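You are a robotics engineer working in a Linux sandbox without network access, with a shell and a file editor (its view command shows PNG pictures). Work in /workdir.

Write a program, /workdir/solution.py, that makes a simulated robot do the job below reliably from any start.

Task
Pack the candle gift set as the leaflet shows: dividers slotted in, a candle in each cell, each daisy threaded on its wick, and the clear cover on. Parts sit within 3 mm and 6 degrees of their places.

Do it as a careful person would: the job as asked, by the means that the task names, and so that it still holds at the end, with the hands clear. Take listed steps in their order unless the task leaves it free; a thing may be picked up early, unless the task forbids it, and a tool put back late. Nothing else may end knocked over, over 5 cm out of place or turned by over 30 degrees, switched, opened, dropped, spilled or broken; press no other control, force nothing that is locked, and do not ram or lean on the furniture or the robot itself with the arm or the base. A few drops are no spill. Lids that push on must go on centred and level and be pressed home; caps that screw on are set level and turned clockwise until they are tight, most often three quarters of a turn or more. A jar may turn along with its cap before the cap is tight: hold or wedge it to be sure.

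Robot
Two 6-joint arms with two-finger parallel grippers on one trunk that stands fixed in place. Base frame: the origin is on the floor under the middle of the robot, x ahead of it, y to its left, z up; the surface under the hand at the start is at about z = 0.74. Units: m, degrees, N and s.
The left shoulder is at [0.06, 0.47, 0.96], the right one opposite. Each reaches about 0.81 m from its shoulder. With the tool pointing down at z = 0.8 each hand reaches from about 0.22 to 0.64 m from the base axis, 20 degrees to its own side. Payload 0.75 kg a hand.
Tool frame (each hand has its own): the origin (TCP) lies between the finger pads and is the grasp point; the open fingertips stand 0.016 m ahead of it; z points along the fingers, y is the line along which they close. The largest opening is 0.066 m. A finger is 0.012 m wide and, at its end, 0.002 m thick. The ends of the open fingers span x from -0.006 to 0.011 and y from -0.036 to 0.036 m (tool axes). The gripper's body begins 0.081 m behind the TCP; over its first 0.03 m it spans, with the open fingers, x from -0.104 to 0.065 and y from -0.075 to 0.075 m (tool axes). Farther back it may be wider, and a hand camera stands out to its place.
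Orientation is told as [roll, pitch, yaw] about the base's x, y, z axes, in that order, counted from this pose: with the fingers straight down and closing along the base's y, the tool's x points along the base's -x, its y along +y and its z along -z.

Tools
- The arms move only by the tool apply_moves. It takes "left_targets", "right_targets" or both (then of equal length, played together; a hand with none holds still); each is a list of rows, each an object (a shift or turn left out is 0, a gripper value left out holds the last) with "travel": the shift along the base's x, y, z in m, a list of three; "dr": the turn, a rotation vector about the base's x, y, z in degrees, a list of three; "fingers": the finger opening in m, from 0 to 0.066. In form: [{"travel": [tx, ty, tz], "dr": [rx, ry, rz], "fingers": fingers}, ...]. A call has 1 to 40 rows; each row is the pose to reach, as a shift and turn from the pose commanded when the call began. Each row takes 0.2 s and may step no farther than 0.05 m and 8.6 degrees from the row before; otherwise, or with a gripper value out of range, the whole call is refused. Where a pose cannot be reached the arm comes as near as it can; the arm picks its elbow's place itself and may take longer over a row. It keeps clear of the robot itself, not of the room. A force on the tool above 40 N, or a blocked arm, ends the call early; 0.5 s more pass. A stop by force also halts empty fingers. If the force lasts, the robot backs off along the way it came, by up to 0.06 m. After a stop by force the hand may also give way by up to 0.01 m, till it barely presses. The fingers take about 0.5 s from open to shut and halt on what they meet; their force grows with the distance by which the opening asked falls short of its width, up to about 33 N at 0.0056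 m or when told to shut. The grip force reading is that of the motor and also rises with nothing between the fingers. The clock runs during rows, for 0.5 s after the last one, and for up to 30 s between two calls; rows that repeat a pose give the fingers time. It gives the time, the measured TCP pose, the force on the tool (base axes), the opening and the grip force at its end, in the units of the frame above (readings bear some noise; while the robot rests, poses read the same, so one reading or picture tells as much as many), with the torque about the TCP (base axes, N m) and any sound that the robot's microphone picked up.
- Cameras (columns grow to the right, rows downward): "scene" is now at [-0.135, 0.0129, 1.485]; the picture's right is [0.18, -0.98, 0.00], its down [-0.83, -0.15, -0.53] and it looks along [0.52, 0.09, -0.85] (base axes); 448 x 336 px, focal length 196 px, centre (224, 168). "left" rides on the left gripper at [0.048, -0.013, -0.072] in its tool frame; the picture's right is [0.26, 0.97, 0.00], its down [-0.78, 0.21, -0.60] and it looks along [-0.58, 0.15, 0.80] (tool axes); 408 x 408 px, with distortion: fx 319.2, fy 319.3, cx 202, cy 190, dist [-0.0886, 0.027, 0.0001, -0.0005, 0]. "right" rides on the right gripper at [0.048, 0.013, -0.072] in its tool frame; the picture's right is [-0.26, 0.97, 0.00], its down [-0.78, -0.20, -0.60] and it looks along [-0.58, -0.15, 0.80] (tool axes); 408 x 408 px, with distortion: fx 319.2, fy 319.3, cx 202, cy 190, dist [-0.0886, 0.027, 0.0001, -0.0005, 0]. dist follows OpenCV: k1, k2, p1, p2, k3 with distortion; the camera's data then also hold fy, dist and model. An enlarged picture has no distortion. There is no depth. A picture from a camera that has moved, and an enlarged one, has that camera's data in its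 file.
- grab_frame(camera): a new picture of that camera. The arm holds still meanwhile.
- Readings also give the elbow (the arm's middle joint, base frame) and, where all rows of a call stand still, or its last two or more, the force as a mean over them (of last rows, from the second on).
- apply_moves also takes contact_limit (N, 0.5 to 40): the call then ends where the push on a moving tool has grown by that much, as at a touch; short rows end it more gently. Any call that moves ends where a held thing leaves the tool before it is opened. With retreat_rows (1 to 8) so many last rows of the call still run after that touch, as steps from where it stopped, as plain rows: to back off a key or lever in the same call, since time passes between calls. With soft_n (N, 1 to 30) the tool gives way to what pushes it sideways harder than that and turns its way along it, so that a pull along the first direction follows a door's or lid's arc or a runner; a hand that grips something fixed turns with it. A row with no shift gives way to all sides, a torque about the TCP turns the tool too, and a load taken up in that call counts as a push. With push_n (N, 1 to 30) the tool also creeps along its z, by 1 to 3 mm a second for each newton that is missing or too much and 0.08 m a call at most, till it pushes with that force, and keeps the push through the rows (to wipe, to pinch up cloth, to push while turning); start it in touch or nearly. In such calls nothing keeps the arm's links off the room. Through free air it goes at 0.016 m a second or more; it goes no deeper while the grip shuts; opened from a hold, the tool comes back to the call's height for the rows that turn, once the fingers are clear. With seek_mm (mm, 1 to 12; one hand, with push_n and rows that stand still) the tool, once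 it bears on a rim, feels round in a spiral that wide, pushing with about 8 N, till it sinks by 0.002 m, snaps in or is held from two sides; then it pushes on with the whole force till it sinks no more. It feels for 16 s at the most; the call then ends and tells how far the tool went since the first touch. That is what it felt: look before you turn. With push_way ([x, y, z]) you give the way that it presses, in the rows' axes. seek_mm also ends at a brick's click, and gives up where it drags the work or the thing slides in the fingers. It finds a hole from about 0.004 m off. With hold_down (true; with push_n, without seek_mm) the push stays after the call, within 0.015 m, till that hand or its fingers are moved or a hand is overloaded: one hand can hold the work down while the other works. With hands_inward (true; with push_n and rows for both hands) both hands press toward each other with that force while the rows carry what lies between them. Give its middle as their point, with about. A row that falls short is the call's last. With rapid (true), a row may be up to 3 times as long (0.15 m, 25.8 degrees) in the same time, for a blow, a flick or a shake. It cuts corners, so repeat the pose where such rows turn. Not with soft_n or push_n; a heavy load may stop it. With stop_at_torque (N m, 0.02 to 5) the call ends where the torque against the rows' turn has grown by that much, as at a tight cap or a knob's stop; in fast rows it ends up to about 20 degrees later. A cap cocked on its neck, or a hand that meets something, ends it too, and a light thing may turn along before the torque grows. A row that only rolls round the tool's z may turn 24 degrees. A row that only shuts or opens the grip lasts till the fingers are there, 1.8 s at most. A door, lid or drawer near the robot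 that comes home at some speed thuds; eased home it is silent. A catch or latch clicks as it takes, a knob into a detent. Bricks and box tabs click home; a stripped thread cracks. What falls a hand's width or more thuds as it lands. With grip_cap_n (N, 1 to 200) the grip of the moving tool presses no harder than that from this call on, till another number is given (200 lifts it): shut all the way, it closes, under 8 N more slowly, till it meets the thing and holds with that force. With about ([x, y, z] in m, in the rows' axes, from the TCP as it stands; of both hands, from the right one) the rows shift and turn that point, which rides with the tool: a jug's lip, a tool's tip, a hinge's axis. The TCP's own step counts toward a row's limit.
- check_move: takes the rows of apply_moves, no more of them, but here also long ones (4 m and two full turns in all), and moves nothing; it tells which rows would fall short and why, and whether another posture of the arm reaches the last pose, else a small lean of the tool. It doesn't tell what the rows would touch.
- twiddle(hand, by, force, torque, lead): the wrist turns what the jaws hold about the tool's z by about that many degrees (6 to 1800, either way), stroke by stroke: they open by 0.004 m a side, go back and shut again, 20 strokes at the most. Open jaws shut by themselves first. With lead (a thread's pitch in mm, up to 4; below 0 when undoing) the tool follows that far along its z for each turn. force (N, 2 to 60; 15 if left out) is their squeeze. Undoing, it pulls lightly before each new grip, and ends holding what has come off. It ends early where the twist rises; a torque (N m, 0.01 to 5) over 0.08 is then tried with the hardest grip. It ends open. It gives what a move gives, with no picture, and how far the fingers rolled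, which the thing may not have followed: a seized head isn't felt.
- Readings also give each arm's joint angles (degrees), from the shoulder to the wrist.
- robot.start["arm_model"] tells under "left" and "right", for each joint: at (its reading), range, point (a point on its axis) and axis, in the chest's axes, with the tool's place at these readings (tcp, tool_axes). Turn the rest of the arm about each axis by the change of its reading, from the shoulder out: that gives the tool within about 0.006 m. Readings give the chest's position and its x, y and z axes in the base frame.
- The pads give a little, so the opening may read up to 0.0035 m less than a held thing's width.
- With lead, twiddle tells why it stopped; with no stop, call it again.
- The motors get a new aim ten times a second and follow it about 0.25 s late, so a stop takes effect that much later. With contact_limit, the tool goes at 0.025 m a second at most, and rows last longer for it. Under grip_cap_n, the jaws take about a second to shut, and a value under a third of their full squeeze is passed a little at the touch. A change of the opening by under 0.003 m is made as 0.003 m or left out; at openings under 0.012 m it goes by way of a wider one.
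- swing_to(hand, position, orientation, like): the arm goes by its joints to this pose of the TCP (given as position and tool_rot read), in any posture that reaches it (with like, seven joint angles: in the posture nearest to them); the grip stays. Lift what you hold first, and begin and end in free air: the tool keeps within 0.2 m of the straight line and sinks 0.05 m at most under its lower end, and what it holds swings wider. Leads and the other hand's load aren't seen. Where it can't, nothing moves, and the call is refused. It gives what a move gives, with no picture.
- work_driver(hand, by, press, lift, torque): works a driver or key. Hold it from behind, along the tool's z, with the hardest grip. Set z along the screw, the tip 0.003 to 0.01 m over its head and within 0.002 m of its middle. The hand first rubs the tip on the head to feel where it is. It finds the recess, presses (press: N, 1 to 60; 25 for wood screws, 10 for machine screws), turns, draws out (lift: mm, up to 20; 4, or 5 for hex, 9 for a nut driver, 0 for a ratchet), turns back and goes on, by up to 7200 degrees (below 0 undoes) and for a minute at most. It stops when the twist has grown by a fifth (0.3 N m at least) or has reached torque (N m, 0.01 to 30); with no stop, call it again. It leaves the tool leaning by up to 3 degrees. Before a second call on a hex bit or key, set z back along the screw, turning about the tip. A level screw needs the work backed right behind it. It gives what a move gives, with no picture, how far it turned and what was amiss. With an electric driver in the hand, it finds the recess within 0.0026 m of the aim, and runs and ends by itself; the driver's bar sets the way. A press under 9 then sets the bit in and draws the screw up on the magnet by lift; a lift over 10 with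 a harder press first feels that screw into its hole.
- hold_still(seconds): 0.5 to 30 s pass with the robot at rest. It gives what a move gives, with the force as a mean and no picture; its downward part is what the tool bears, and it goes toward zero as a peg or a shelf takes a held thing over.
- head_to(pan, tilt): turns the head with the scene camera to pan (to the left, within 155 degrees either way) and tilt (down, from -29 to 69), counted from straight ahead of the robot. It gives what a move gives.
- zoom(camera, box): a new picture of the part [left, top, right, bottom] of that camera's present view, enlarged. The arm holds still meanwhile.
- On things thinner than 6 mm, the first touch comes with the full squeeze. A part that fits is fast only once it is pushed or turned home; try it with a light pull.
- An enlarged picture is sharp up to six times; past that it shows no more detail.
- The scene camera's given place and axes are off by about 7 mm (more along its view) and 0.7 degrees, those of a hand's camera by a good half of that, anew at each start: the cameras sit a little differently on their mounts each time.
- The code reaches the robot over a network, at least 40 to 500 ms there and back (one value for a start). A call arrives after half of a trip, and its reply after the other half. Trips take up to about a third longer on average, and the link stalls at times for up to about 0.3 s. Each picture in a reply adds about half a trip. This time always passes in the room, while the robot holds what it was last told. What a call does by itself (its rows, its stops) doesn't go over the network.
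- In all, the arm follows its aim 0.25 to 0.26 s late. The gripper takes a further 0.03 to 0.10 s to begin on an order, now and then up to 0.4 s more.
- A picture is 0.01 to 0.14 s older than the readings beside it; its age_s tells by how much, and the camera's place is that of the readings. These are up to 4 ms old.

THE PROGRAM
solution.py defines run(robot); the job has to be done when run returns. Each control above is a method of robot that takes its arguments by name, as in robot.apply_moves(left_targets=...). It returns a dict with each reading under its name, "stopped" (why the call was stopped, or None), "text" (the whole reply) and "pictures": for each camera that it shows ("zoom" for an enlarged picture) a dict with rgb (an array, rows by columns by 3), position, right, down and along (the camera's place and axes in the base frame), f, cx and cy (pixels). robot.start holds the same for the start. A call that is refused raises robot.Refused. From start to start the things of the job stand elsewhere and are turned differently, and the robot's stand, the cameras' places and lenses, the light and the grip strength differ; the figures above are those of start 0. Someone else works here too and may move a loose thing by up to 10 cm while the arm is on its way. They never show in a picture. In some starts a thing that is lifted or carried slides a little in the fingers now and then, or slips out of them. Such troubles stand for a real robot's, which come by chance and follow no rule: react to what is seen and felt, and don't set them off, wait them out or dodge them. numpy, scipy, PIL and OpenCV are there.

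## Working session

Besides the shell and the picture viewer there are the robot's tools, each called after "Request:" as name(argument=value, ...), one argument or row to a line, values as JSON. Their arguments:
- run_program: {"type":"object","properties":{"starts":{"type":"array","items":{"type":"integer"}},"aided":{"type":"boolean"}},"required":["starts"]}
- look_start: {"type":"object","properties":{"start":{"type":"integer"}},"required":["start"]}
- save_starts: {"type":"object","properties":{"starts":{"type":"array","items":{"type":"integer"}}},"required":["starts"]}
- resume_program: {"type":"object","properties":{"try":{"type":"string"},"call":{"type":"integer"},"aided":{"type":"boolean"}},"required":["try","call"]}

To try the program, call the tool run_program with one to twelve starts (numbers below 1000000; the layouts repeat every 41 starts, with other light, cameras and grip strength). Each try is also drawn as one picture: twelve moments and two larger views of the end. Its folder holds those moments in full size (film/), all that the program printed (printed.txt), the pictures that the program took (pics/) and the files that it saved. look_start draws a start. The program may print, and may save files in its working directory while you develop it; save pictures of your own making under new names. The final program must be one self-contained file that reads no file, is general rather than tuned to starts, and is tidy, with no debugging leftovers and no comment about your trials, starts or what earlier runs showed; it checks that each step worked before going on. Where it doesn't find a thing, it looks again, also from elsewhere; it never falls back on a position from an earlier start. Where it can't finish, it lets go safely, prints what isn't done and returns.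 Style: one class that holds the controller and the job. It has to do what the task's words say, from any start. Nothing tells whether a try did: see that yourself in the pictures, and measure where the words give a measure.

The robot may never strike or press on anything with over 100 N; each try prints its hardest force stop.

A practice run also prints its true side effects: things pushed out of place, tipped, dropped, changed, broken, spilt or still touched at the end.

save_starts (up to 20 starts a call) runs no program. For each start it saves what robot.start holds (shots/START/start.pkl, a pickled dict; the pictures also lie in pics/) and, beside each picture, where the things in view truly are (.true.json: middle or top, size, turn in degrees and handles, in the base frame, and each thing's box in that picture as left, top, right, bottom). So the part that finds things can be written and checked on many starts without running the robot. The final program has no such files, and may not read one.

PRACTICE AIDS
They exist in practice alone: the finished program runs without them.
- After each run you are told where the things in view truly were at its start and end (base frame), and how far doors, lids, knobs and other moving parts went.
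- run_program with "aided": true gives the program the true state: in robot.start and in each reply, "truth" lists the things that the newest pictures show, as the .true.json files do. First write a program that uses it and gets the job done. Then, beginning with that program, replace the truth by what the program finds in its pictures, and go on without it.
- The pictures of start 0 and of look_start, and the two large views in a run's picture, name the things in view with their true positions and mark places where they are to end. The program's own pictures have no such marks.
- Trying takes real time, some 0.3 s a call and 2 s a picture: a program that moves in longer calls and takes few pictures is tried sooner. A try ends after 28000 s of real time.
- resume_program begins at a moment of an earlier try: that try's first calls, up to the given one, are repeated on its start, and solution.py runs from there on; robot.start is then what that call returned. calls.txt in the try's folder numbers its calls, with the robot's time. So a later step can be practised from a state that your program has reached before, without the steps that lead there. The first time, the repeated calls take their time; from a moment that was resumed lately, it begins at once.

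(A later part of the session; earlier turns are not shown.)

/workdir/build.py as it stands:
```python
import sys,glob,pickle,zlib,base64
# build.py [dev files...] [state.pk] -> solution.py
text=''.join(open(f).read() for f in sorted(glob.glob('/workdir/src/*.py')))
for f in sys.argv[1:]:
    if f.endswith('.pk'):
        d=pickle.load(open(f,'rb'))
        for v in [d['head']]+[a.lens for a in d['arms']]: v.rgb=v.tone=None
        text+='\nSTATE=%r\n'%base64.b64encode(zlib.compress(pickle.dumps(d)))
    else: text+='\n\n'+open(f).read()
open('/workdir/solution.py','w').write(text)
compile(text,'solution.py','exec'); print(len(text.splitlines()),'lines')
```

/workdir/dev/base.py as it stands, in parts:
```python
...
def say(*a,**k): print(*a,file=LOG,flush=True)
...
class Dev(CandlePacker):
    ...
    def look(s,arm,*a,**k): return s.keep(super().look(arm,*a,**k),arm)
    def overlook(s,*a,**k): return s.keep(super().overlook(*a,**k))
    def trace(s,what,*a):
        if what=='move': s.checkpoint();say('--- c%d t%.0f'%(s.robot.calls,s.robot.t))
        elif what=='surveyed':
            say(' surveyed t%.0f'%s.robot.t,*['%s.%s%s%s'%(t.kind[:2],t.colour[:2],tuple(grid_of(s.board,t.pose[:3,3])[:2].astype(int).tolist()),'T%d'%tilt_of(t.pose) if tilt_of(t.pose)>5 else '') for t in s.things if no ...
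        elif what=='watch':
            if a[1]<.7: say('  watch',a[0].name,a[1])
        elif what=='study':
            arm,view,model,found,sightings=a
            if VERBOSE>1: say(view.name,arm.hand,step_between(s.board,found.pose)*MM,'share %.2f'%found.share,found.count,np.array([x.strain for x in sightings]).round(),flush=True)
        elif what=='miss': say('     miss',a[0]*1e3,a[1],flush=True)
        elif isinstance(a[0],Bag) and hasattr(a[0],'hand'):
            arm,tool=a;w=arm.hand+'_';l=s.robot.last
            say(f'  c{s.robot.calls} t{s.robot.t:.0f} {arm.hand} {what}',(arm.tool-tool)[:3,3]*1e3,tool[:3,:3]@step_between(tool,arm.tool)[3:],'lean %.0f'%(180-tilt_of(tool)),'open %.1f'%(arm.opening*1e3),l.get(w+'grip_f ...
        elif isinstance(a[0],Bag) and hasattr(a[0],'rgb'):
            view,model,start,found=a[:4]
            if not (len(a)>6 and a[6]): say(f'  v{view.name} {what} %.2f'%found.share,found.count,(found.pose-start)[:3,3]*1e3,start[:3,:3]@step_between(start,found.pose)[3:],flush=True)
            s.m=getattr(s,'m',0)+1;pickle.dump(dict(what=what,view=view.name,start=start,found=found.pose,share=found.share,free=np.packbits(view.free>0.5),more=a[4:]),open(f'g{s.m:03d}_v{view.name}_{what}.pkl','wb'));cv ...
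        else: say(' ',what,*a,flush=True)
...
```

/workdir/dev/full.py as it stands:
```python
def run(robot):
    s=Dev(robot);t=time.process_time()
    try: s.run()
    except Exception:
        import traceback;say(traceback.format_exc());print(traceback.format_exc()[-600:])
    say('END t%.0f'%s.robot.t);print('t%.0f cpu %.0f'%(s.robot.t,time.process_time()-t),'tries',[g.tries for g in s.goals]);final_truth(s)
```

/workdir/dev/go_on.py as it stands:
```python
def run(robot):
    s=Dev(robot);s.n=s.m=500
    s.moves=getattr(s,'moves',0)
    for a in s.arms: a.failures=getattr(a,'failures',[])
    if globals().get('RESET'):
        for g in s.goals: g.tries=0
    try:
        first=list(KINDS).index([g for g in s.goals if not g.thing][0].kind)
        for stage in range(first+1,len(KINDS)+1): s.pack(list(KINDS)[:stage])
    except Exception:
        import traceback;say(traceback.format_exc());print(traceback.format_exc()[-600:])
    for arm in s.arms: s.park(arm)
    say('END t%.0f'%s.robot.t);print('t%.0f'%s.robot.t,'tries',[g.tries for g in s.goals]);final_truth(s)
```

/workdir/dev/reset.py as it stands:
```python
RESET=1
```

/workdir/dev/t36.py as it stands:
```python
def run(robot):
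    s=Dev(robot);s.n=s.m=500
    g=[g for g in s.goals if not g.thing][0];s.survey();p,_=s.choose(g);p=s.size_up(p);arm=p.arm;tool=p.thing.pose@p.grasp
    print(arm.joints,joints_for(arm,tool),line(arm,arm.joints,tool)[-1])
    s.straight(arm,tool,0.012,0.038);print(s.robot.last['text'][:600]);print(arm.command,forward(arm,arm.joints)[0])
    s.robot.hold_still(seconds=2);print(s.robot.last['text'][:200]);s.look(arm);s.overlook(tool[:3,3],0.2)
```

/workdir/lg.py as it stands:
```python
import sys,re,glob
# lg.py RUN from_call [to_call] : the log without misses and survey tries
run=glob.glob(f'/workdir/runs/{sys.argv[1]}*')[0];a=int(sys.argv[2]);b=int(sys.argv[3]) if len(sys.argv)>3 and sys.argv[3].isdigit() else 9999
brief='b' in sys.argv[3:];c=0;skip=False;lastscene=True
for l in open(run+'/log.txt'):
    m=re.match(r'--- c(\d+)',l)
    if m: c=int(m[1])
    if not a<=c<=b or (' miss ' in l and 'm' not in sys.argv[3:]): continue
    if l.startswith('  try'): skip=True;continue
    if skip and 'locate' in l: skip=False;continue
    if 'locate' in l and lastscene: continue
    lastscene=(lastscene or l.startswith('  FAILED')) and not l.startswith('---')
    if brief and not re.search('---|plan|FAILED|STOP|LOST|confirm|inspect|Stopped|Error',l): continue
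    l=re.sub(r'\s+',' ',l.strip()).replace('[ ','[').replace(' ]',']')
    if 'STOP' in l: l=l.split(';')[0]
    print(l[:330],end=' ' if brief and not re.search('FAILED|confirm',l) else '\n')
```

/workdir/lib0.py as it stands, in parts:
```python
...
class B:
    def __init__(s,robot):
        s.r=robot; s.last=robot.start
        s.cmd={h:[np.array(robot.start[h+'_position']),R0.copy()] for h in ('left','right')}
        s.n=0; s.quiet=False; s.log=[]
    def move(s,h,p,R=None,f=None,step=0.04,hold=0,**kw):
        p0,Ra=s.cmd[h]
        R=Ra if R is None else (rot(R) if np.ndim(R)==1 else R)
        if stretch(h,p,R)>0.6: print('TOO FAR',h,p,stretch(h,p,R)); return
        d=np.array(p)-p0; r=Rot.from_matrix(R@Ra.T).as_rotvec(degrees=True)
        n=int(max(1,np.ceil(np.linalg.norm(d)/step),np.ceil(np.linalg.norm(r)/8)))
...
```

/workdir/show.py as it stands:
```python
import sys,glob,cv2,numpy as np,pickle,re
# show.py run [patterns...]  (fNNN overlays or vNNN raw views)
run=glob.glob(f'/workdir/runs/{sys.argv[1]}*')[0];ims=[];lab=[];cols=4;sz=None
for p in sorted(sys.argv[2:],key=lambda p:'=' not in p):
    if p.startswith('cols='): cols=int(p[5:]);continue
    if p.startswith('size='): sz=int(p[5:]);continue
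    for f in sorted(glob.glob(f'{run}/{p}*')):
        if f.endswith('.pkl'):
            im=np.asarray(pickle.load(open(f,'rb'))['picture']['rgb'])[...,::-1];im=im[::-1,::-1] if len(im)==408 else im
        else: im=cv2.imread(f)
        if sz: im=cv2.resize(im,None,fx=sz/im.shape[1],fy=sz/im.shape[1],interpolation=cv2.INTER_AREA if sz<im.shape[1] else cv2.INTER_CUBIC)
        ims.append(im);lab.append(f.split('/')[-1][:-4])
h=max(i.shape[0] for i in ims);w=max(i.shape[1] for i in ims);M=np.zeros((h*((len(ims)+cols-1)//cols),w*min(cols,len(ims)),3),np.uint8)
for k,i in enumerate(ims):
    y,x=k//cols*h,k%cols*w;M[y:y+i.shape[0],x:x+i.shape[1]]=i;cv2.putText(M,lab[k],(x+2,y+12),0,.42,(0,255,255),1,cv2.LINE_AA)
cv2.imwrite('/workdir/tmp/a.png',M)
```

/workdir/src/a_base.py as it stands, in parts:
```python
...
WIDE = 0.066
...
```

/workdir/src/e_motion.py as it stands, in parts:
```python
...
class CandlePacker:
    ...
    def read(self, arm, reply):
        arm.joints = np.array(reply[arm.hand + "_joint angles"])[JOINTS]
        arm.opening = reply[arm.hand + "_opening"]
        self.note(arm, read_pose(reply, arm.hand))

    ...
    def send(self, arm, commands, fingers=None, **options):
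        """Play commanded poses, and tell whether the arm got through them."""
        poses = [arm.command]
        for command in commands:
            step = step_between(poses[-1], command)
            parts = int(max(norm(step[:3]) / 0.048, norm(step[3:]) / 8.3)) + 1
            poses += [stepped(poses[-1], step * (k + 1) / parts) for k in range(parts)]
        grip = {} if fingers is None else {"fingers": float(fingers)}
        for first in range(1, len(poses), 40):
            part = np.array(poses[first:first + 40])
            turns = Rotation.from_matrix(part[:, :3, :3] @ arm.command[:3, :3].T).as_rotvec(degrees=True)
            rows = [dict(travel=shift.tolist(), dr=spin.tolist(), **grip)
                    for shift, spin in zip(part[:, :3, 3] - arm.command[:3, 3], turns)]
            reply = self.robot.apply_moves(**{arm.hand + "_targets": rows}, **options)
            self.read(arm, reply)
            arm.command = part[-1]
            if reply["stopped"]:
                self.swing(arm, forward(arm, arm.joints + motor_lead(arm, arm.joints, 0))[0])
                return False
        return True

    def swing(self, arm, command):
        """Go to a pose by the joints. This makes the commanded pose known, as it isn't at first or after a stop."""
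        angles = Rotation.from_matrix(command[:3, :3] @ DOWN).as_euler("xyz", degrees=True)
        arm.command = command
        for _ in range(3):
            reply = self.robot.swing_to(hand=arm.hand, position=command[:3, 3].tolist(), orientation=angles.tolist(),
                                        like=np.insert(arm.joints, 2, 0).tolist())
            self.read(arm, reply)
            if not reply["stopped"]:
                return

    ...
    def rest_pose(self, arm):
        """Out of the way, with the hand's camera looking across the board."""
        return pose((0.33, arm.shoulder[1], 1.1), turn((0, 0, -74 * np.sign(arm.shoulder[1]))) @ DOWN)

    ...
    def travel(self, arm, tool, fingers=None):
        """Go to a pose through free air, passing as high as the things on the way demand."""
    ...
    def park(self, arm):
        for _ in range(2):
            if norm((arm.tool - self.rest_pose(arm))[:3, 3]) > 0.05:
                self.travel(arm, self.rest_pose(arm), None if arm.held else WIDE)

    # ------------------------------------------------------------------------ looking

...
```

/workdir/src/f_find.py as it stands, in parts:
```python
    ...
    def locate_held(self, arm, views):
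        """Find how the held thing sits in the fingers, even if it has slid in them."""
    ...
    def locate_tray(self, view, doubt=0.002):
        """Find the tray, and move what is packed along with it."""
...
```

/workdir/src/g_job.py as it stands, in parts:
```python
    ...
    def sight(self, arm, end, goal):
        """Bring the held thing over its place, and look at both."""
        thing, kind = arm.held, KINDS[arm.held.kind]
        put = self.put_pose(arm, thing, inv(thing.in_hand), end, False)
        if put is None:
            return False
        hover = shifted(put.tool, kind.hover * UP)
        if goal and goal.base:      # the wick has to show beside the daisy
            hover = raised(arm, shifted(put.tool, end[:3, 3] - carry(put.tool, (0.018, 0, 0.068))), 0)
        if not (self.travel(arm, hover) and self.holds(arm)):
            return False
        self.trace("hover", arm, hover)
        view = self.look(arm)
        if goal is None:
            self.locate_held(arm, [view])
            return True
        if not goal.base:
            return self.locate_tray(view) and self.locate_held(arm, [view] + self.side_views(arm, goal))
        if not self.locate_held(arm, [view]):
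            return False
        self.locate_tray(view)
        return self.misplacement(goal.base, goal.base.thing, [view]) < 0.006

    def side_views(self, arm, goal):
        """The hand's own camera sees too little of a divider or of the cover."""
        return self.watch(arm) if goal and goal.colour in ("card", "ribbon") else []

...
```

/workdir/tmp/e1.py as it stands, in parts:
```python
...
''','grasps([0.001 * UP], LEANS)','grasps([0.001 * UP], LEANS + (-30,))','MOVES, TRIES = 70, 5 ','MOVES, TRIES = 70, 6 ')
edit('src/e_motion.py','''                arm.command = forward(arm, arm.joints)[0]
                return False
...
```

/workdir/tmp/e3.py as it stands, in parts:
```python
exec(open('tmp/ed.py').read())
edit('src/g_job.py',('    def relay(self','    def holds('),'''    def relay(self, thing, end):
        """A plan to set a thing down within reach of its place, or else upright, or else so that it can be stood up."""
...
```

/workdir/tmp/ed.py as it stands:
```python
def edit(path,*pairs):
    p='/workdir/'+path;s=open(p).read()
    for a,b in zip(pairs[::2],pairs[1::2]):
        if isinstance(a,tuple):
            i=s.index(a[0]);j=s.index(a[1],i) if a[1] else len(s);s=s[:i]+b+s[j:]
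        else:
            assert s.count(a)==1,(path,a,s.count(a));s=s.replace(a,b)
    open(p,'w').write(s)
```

Request:
resume_program(
  try="032_start6",
  call=430,
  aided=true,
)

```text
start 6: the program ran to its end; ended at 672 s after 17 calls; force stops 0; side effects: none; picture: runs/036_start6/film.png
truly, at the start (base frame, m): long divider middle [0.406, 0.18, 0.766], turned -90.0 degrees; short divider middle [0.365, 0.335, 0.766], turned -90.0 degrees; short divider middle [0.365, 0.18, 0.766], turned -90.0 degrees; short divider middle [0.365, 0.025, 0.766], turned -90.0 degrees; ivory tulip candle middle [0.567, -0.036, 0.783], turned 87.0 degrees; orange wax daisy middle [0.288, 0.327, 0.751], turned 93.0 degrees; ivory tulip candle middle [0.503, -0.096, 0.783], turned -165.0 degrees; teal wax daisy middle [0.411, 0.389, 0.753], turned 176.0 degrees; ivory tulip candle middle [0.638, -0.249, 0.759], turned -148.0 degrees; pink wax daisy middle [0.331, -0.041, 0.753], turned -25.0 degrees; lilac tulip candle middle [0.404, -0.195, 0.783], turned -2.0 degrees; lilac tulip candle middle [0.406, -0.111, 0.783], turned -51.0 degrees; ivory tulip candle middle [0.605, -0.109, 0.783], turned 147.0 degrees; pink wax daisy middle [0.305, 0.192, 0.753], turned -54.0 degrees; ivory tulip candle middle [0.41, -0.033, 0.783], turned -68.0 degrees; teal wax daisy middle [0.337, -0.124, 0.753], turned 131.0 degrees
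truly, at the end (base frame, m): long divider middle [0.513, 0.18, 0.771], turned -90.0 degrees; short divider middle [0.513, 0.242, 0.771], turned 0.0 degrees; short divider middle [0.512, 0.118, 0.771], turned 0.0 degrees; short divider middle [0.513, 0.18, 0.771], turned 0.0 degrees; ivory tulip candle middle [0.543, 0.149, 0.788], turned 74.0 degrees; orange wax daisy middle [0.288, 0.327, 0.751], turned 93.0 degrees; ivory tulip candle middle [0.543, 0.21, 0.788], turned -166.0 degrees; teal wax daisy middle [0.482, 0.149, 0.807], turned 72.0 degrees; ivory tulip candle middle [0.543, 0.273, 0.788], turned 105.0 degrees; pink wax daisy middle [0.482, 0.212, 0.807], turned 20.0 degrees; lilac tulip candle middle [0.482, 0.273, 0.788], turned 29.0 degrees; lilac tulip candle middle [0.544, 0.087, 0.788], turned -28.0 degrees; ivory tulip candle middle [0.481, 0.212, 0.788], turned -165.0 degrees; pink wax daisy middle [0.543, 0.149, 0.807], turned -57.0 degrees; ivory tulip candle middle [0.483, 0.148, 0.788], turned -60.0 degrees; teal wax daisy middle [0.543, 0.209, 0.807], turned 160.0 degrees
[ 48.62  -3.6  144.67 -25.37  34.16  54.48] [ 44.84  12.97 145.24 -43.89  18.85  71.76] [ 44.84  12.97 145.24 -43.89  18.85  71.76]
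time_s: 668.9
left_position: [0.2721, 0.3113, 0.7915]
left_tool_rot: [7.0, -14.4, -15.7]
left_wrist_force: [-1.7, 0.9, 2.9]
left_moment: [0.15, 0.03, 0.07]
left_opening: 0.0381
left_grip_force: 0.0
left_joint angles: [46.9, 6.9, 0.0, 146.1, -37.2, 22.6, 66.0]
left_elbow: [0.125, 0.401, 1.251]
right_position: [0.3382, -0.4842, 1.1025]
right_tool_rot: [-2.7, -0.7, 72.1]
right_wrist_force: [-0.1, -0.6, 0.0]
right_moment: [0.02, -0.02, 0.01]
right_opening: 0.066
right_grip_force: 0.0
right_joint angles: [-2.9, -16.6, 0.0, 99.4, 0.0, 94.4, -75.1]
right_elbow: [0.0311, -0.469, 1.2639]
left joints al
[[-0.94  0.23  0.26  0.28]
 [ 0.25  0.97  0.05  0.31]
 [-0.24  0.12 -0.96  0.77]
 [ 0.    0.    0.    1.  ]] [[-0.93  0.24  0.27  0.27]
 [ 0.26  0.96  0.05  0.31]
 [-0.25  0.12 -0.96  0.79]
 [ 0.    0.    0.    1.  ]]
time_s: 671.5
left_position: [0.2723, 0.3111, 0.7915]
left_tool_rot: [7.0, -14.4, -15.7]
left_wrist_force: [-1.4, 0.8, 1.9]
left_mean force: [-1.52, 0.72, 2.38]
left_moment: [0.12, 0.03, 0.05]
left_op
```

```bash
cd /workdir; sed -i "s/\['text'\]\[:600\]/['text'][560:1200]/; s/print(arm.command,forward(arm,arm.joints)\[0\])/print(inverse(arm,arm.command,arm.joints))/" dev/t36.py; sed -i "s/s.robot.hold_still.*/print(s.robot.check_move(left_targets=[dict(travel=[0,0,-.001])])['text'])/" dev/t36.py; python3 build.py dev/base.py dev/t36.py runs/035_start6/state0439.pk; python3 show.py 036 'v51[01]' cols=2
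```

```text
1692 lines
```

Request:
resume_program(
  try="032_start6",
  call=430,
  aided=true,
)

```text
start 6: the program ran to its end; ended at 670 s after 15 calls; force stops 0; side effects: none; picture: runs/037_start6/film.png
truly, at the start (base frame, m): long divider middle [0.406, 0.18, 0.766], turned -90.0 degrees; short divider middle [0.365, 0.335, 0.766], turned -90.0 degrees; short divider middle [0.365, 0.18, 0.766], turned -90.0 degrees; short divider middle [0.365, 0.025, 0.766], turned -90.0 degrees; ivory tulip candle middle [0.567, -0.036, 0.783], turned 87.0 degrees; orange wax daisy middle [0.288, 0.327, 0.751], turned 93.0 degrees; ivory tulip candle middle [0.503, -0.096, 0.783], turned -165.0 degrees; teal wax daisy middle [0.411, 0.389, 0.753], turned 176.0 degrees; ivory tulip candle middle [0.638, -0.249, 0.759], turned -148.0 degrees; pink wax daisy middle [0.331, -0.041, 0.753], turned -25.0 degrees; lilac tulip candle middle [0.404, -0.195, 0.783], turned -2.0 degrees; lilac tulip candle middle [0.406, -0.111, 0.783], turned -51.0 degrees; ivory tulip candle middle [0.605, -0.109, 0.783], turned 147.0 degrees; pink wax daisy middle [0.305, 0.192, 0.753], turned -54.0 degrees; ivory tulip candle middle [0.41, -0.033, 0.783], turned -68.0 degrees; teal wax daisy middle [0.337, -0.124, 0.753], turned 131.0 degrees
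truly, at the end (base frame, m): long divider middle [0.513, 0.18, 0.771], turned -90.0 degrees; short divider middle [0.513, 0.242, 0.771], turned 0.0 degrees; short divider middle [0.512, 0.118, 0.771], turned 0.0 degrees; short divider middle [0.513, 0.18, 0.771], turned 0.0 degrees; ivory tulip candle middle [0.543, 0.149, 0.788], turned 74.0 degrees; orange wax daisy middle [0.288, 0.327, 0.751], turned 93.0 degrees; ivory tulip candle middle [0.543, 0.21, 0.788], turned -166.0 degrees; teal wax daisy middle [0.482, 0.149, 0.807], turned 72.0 degrees; ivory tulip candle middle [0.543, 0.273, 0.788], turned 105.0 degrees; pink wax daisy middle [0.482, 0.212, 0.807], turned 20.0 degrees; lilac tulip candle middle [0.482, 0.273, 0.788], turned 29.0 degrees; lilac tulip candle middle [0.544, 0.087, 0.788], turned -28.0 degrees; ivory tulip candle middle [0.481, 0.212, 0.788], turned -165.0 degrees; pink wax daisy middle [0.543, 0.149, 0.807], turned -57.0 degrees; ivory tulip candle middle [0.483, 0.148, 0.788], turned -60.0 degrees; teal wax daisy middle [0.543, 0.209, 0.807], turned 160.0 degrees
[ 49.83  -4.47 145.92 -28.36  33.29  58.7 ] [ 43.86  12.38 146.23 -44.61  16.54  71.08] [ 43.86  12.38 146.23 -44.61  16.54  71.08]
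 [0.0311, -0.469, 1.2639]
left joints allow a turn about the tool's z of: [240.0, -110.0]
chest position: [0.0, -0.0001, 0.9598]
chest axes: [[1.0, 0.0, 0.0], [0.0, 1.0, 0.0], [0.0, 0.0, 1.0]]
head pan, tilt: [6.0, 48.1]
[ 43.73  12.38 145.38 -44.65  16.55  71.08]
every row is in reach
```

View /workdir/tmp/a.png

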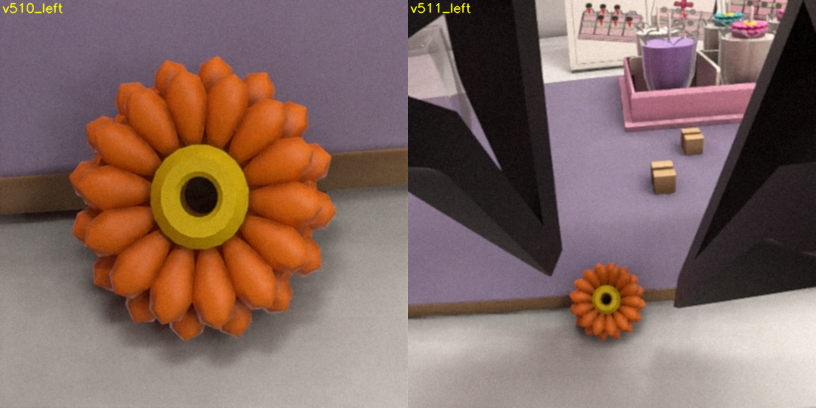

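```bash
cd /workdir; python3 - <<'E'
exec(open('tmp/ed.py').read())
edit('src/e_motion.py','''            if reply["stopped"]:
                self.swing(arm, forward''','''            if reply["stopped"] or "out of reach" in reply["text"]:
                self.swing(arm, forward''','''                self.travel(arm, self.rest_pose(arm), None if arm.held else WIDE)
''','''                self.travel(arm, self.rest_pose(arm), None if arm.held else WIDE)
                self.swing(arm, arm.command)
''','as it isn\'t at first or after a stop','as it isn\'t after a move cut short')
E
python3 lg.py 032_start6 380 b | head -5 | cut -c1-150; ls runs/032_start6/state04*
```

```text
--- c381 t595 plan daisy teal left direct [-176. -304. -0.] 0 confirm True [0.2 -1. -0.5 0. 0. 0.]
--- c398 t622 plan daisy pink left direct [-182. -221. -0.] 0 confirm True [0.3 -0.7 -0.3 -0. 0. -0.]
--- c412 t643 plan daisy orange left direct [-221. 147. -4.] 37 FAILED daisy orange 0
--- c430 t656 plan daisy orange left direct [-221. 147. -4.] 37 FAILED daisy orange 1
--- c448 t675 plan daisy orange left direct [-221. 147. -4.] 37 FAILED daisy orange 2
runs/032_start6/state0412.pk
runs/032_start6/state0430.pk
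runs/032_start6/state0448.pk
runs/032_start6/state0466.pk
runs/032_start6/state0484.pk
```

```bash
cd /workdir; sed -i 's/^    for a in s.arms: a.failures=getattr.*/&;s.swing(a,a.command)/' dev/go_on.py; python3 build.py dev/base.py dev/reset.py dev/go_on.py runs/032_start6/state0430.pk
```

```text
1703 lines
```

Request:
resume_program(
  try="032_start6",
  call=430,
  aided=true,
)

```text
start 6: the program ran to its end; ended at 761 s after 86 calls; force stops 0; side effects: none; picture: runs/038_start6/film.png
truly, at the start (base frame, m): long divider middle [0.406, 0.18, 0.766], turned -90.0 degrees; short divider middle [0.365, 0.335, 0.766], turned -90.0 degrees; short divider middle [0.365, 0.18, 0.766], turned -90.0 degrees; short divider middle [0.365, 0.025, 0.766], turned -90.0 degrees; ivory tulip candle middle [0.567, -0.036, 0.783], turned 87.0 degrees; orange wax daisy middle [0.288, 0.327, 0.751], turned 93.0 degrees; ivory tulip candle middle [0.503, -0.096, 0.783], turned -165.0 degrees; teal wax daisy middle [0.411, 0.389, 0.753], turned 176.0 degrees; ivory tulip candle middle [0.638, -0.249, 0.759], turned -148.0 degrees; pink wax daisy middle [0.331, -0.041, 0.753], turned -25.0 degrees; lilac tulip candle middle [0.404, -0.195, 0.783], turned -2.0 degrees; lilac tulip candle middle [0.406, -0.111, 0.783], turned -51.0 degrees; ivory tulip candle middle [0.605, -0.109, 0.783], turned 147.0 degrees; pink wax daisy middle [0.305, 0.192, 0.753], turned -54.0 degrees; ivory tulip candle middle [0.41, -0.033, 0.783], turned -68.0 degrees; teal wax daisy middle [0.337, -0.124, 0.753], turned 131.0 degrees
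truly, at the end (base frame, m): long divider middle [0.513, 0.18, 0.771], turned -90.0 degrees; short divider middle [0.513, 0.242, 0.771], turned 0.0 degrees; short divider middle [0.512, 0.118, 0.771], turned 0.0 degrees; short divider middle [0.513, 0.18, 0.771], turned 0.0 degrees; ivory tulip candle middle [0.543, 0.149, 0.788], turned 74.0 degrees; orange wax daisy middle [0.543, 0.273, 0.807], turned 140.0 degrees; ivory tulip candle middle [0.543, 0.209, 0.788], turned -166.0 degrees; teal wax daisy middle [0.482, 0.149, 0.807], turned 72.0 degrees; ivory tulip candle middle [0.543, 0.273, 0.788], turned 105.0 degrees; pink wax daisy middle [0.482, 0.212, 0.807], turned 20.0 degrees; lilac tulip candle middle [0.482, 0.273, 0.788], turned 29.0 degrees; lilac tulip candle middle [0.544, 0.087, 0.788], turned -28.0 degrees; ivory tulip candle middle [0.481, 0.212, 0.788], turned -165.0 degrees; pink wax daisy middle [0.543, 0.149, 0.807], turned -57.0 degrees; ivory tulip candle middle [0.483, 0.148, 0.788], turned -60.0 degrees; teal wax daisy middle [0.543, 0.209, 0.807], turned 160.0 degrees
t761 tries [0, 0, 0, 0, 0, 0, 0, 0, 0, 0, 0, 0, 0, 0, 0, 0, 0, 0, 1]
```

```bash
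cd /workdir; python3 lg.py 038 0 | cut -c1-200; python3 score.py 038
```

```text
v500 tray 0.90 701 [0.08 0. -0.22] [-0.02 -0.03 0.]
surveyed t659 da.or(-221, 147)T37 co.ri(-79, 391) lack 0 0 0
--- c441 t659
plan daisy orange left direct [-221. 147. -4.] 38
v509 locate 1.00 95 [-3.71 -1.35 4.85] [3.04 3.07 4.02]
v510 locate 1.00 108 [-0.4 0.17 0.49] [0.24 0.16 0.22]
c446 t670 left at grasp [0.93 -0.81 0.6] [0.02 -0.12 -0.09] lean 19 open 38.1 0.1 [-1.9, 1.3, 2.2]
c447 t672 left gripped [1.32 -0.91 0.3] [0.02 -0.12 0.01] lean 19 open 25.8 11.9 [-3.1, 2.2, 3.2]
c448 t673 left lifted [2.77 -2.54 0.39] [-0.05 -0.09 -0.15] lean 19 open 25.8 12.5 [-0.6, 1.4, -3.6]
c449 t677 left hover [0.03 2.09 -1.04] [0.02 -0.15 -0.01] lean 20 open 25.8 11.9 [-11.5, 3.3, -1.1]
v511 held 0.90 78 [-1.31 -0.47 -3.1] [-0.41 1.45 0.]
v511 tray 0.72 158 [0.89 -1.1 -0.12] [-0.01 -0.03 0.09]
v511 locate 1.00 64 [-0.86 0.62 1.59] [-0.03 0.01 -0.61]
c453 t684 left gate [0.11 -0.21 1.01] [-0.08 -0.02 -0.02] lean 18 open 25.8 13.0 [1.9, -1.2, 2.6]
v512 held 0.82 72 [-0.02 -0.09 -0.14] [0.04 -0.16 0.]
lined [-0.4 -0.3 0.6 -0.2 -0.1 0.]
c455 t686 left sunk [0.17 -0.71 7.78] [0. -0. -0.] lean 19 open 25.8 12.7 [1.5, -0.5, 2.8]
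seated [-0.4 -0.6 7.8 -0.1 -0. 0.]
v513 tray 0.58 202 [-0.07 0.41 0.15] [-0.01 -0.06 -0.05]
v513 locate 1.00 72 [-0.88 0.48 1.85] [0.01 -0.01 0.3]
v513 locate 0.87 94 [0.01 -0.71 -0.22] [-0. -0. -0.]
confirm 0.7 [-0.5 -0.5 -0.2 -0. 0. 0.]
v514 tray 0.89 716 [-0.8 0.73 -0.25] [-0.01 -0.03 -0.02]
v514 locate 0.68 63 [0.96 0.37 -0.11] [-0.01 0.13 8.22]
v514 locate 1.00 40 [0.13 -0.76 0.09] [0.01 -0.01 -0.05]
v514 locate 0.93 38 [-0.72 -0.14 0.1] [0.01 -0.02 -0.35]
v514 locate 0.95 36 [0.75 -0.76 0.22] [-0.01 -0.03 -0.47]
v514 locate 0.93 37 [-1.09 -1.22 0.01] [0.04 0.01 -0.22]
v514 locate 0.98 42 [-0.82 1.26 0.15] [-0.01 -0.01 -0.51]
v514 locate 0.94 34 [-0.68 0.64 0.09] [0. 0.02 0.35]
v514 locate 0.76 71 [1.72 0.6 -0.] [-0.02 0.1 -0.28]
v514 locate 0.81 82 [0.5 -0.01 -0.02] [-0. 0.03 0.]
v514 locate 0.97 98 [0.13 0.43 -0.09] [-0.01 0.04 0.]
v514 locate 0.99 99 [0.09 0.23 -0.12] [-0.01 0.04 -0.]
v514 locate 0.96 97 [0.4 -0.46 -0.09] [-0.01 0.04 0.]
v514 locate 0.90 92 [0.78 -0.09 -0.02] [-0.01 0.04 -0.]
v514 locate 0.74 75 [0.27 -0.67 -0.09] [-0.01 0.01 0.]
v518 locate 0.89 216 [-0.2 -0.22 0.25] [-0. -0.01 0.01]
surveyed t695 co.ri(-79, 391) lack 0 0 0
--- c470 t695
plan cover ribbon left direct [-79. 391. -1.] 1
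v523 locate 0.72 181 [0.03 -1.11 0.81] [-0.2 -0.11 0.19]
c473 t702 left at grasp [-0.49 0.55 0.1] [0.25 0.28 0.08] lean 0 open 50.1 0.0 [1.4, 0.6, 2.9]
c474 t703 left gripped [-0.6 0.56 -0.32] [0.3 0.19 0.08] lean 0 open 21.6 32.9 [3.1, 1.4, 4.5]
c475 t705 left lifted [-0.54 0.63 -2.43] [0.37 0.25 -0.07] lean 0 open 21.6 32.7 [0.3, 0.6, -7.3]
STOP call 476 stopped in row 5 (left hand): the held thing left the tool
c477 t708 left LOST [0. 0. 0.] [-0. 0. -0.] lean 1 open 0.0 19.8 [-2.6, -1.2, -1.1]
FAILED cover ribbon 0
v524 tray 0.89 699 [-0.05 0.03 -0.28] [-0.01 -0.02 -0.]
surveyed t711 co.ri(-78, 385) lack 0 0 0
--- c488 t711
plan cover ribbon left direct [-78. 385. -2.] 0
v533 locate 0.73 178 [0.28 -1.6 1.66] [-0.51 -0.24 0.26]
c491 t725 left at grasp [0.58 0.6 0.4] [0.17 0.12 -0.08] lean 0 open 50.1 0.1 [1.5, 0.6, 3.0]
c492 t726 left gripped [0.58 0.71 -0.01] [0.21 0.03 -0.07] lean 0 open 21.6 33.0 [1.6, 0.3, 7.1]
c493 t727 left lifted [0.84 0.88 -3.22] [0.2 0.03 -0.32] lean 0 open 21.6 32.7 [0.8, 0.0, -6.2]
c494 t732 left hover [-1.27 -0.04 -3.7] [0.36 0.57 -0.03] lean 0 open 21.6 32.9 [1.7, -1.6, -0.6]
v534 tray 0.54 91 [-0.12 0.18 -0.74] [0.02 0.01 0.18]
watch 536 0.6441176470588236
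v534 held 0.64 356 [-0.33 0.59 -0.47] [-0.01 0.08 -0.05]
c499 t740 left gate [0.35 -0.45 0.71] [0.39 0.39 -0.05] lean 0 open 21.6 33.5 [1.5, -0.1, 0.1]
watch 538 0.37894736842105264
watch 539 0.22574257425742575
v537 held 0.54 100 [-0.21 -0.26 -0.22] [-0.48 -0.04 -0.06]
lined [-1.3 -0.3 0.3 -0.1 0.4 -0.1]
c503 t745 left sunk [1.06 -0.93 -0.18] [0. -0. 0.] lean 0 open 21.6 32.8 [0.0, 0.6, 6.7]
watch 541 0.632183908045977
v542 held 0.62 324 [0.3 -0.19 0.5] [0.14 -0.12 0.09]
seated [0.8 -1.5 0. -0.1 -0.1 0.2]
v543 tray 0.61 123 [0.67 -0.25 0.33] [-0.05 -0.03 -0.01]
watch 545 0.6143344709897611
v543 locate 0.66 437 [0.84 -1.58 -0.05] [-0.06 -0.13 0.24]
confirm 1.8 [0.8 -1.6 -0.1 -0.1 -0.1 0.2]
END t761
038_start6 ['END t761'] STOP 1 LOST 1 FAILED ['cover']
     candle 0.6 2.0 1.5 0.6 1.0 1.3 2.0 | daisy 1.5 0.6 0.8 0.6 2.0 | div z[0, 0, 0, 0]
```

```bash
cd /workdir; python3 show.py 038 'f*_v534_tray' 'f*_v537_held' 'f*_v543_locate' 'f*_v544_locate' 'f*_v545_locate' v547 cols=3 size=440; python3 -c "
import pickle;print([t for t in pickle.load(open('runs/038_start6/final.pk','rb')) if 'cover' in t['name'] or 'tray' in t['name']])"
```

```text
[]
```

View /workdir/tmp/a.png

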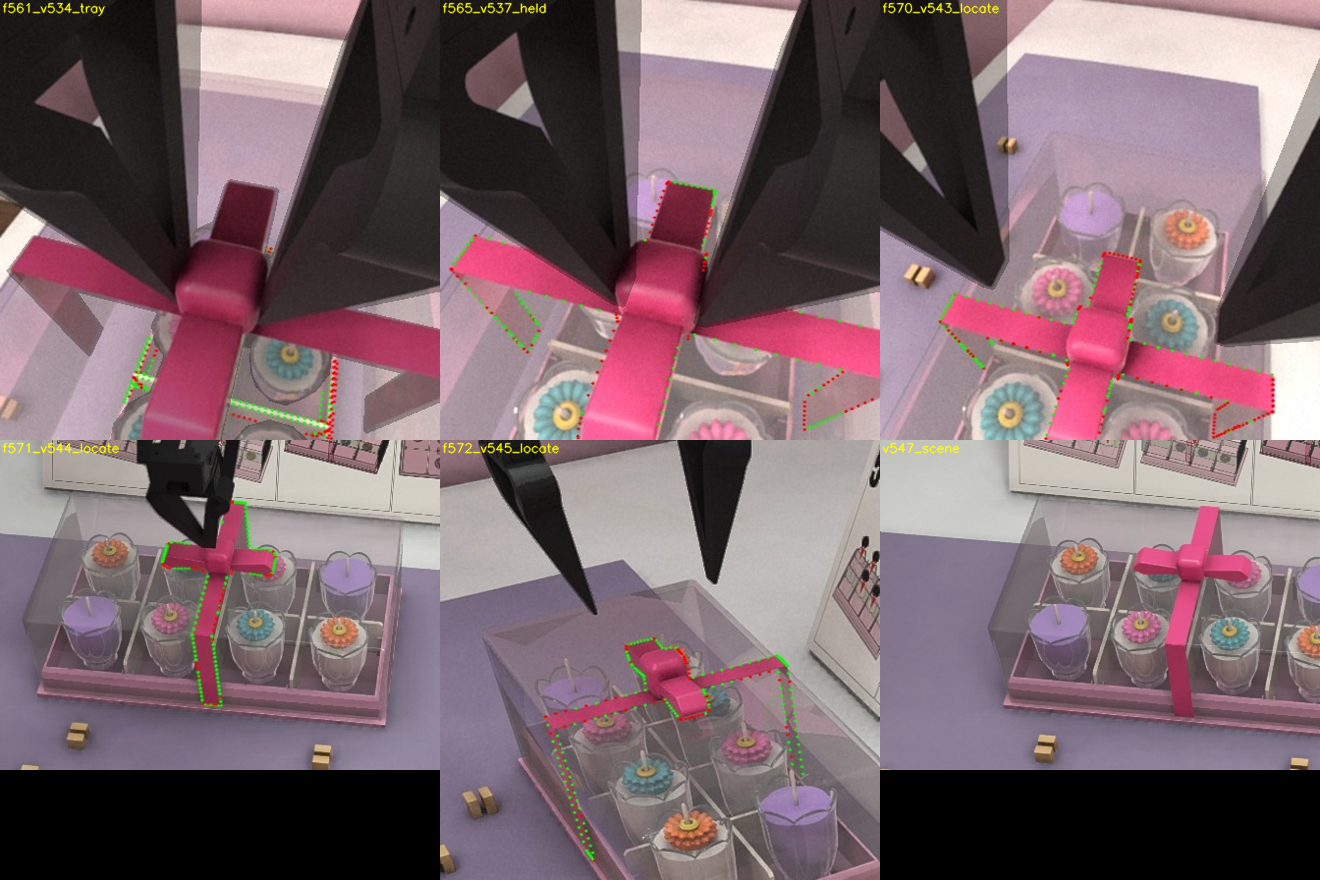

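```bash
cd /workdir; python3 - <<'E'
exec(open('tmp/ed.py').read())
edit('src/g_job.py','''            return self.locate_tray(view) and self.locate_held(arm, [view] + self.side_views(arm, goal))
''','''            seen = self.locate_tray(view) or thing.kind == "cover"      # the cover dims what lies under it
            return seen and self.locate_held(arm, [view] + self.side_views(arm, goal))
''')
edit('dev/base.py',"    def trace(s,what,*a):\n","""    quiet=False
    def survey(s):
        s.quiet=True;t=time.process_time();super().survey();s.quiet=False;say('  survey cpu %.0f'%(time.process_time()-t))
    def trace(s,what,*a):
        if what=='try' and s.quiet: s.tried=a;return
""","if not (len(a)>6 and a[6]): say(","if not (len(a)>6 and a[6]) and not (s.quiet and what=='locate'): say(","more=a[4:]),","more=a[4:],tried=getattr(s,'tried',0)),",
"    T={}\n","    T={};s.look(s.left);s.look(s.right)\n")
E
sed -i "/lastscene=(last/d; /if 'locate' in l and lastscene/d" lg.py; python3 build.py dev/base.py dev/full.py; df -h /workdir | tail -1; du -sh runs
```

```text
1696 lines
/dev/vda        252G  4.4G   77G   6% /
2.4G	runs
```

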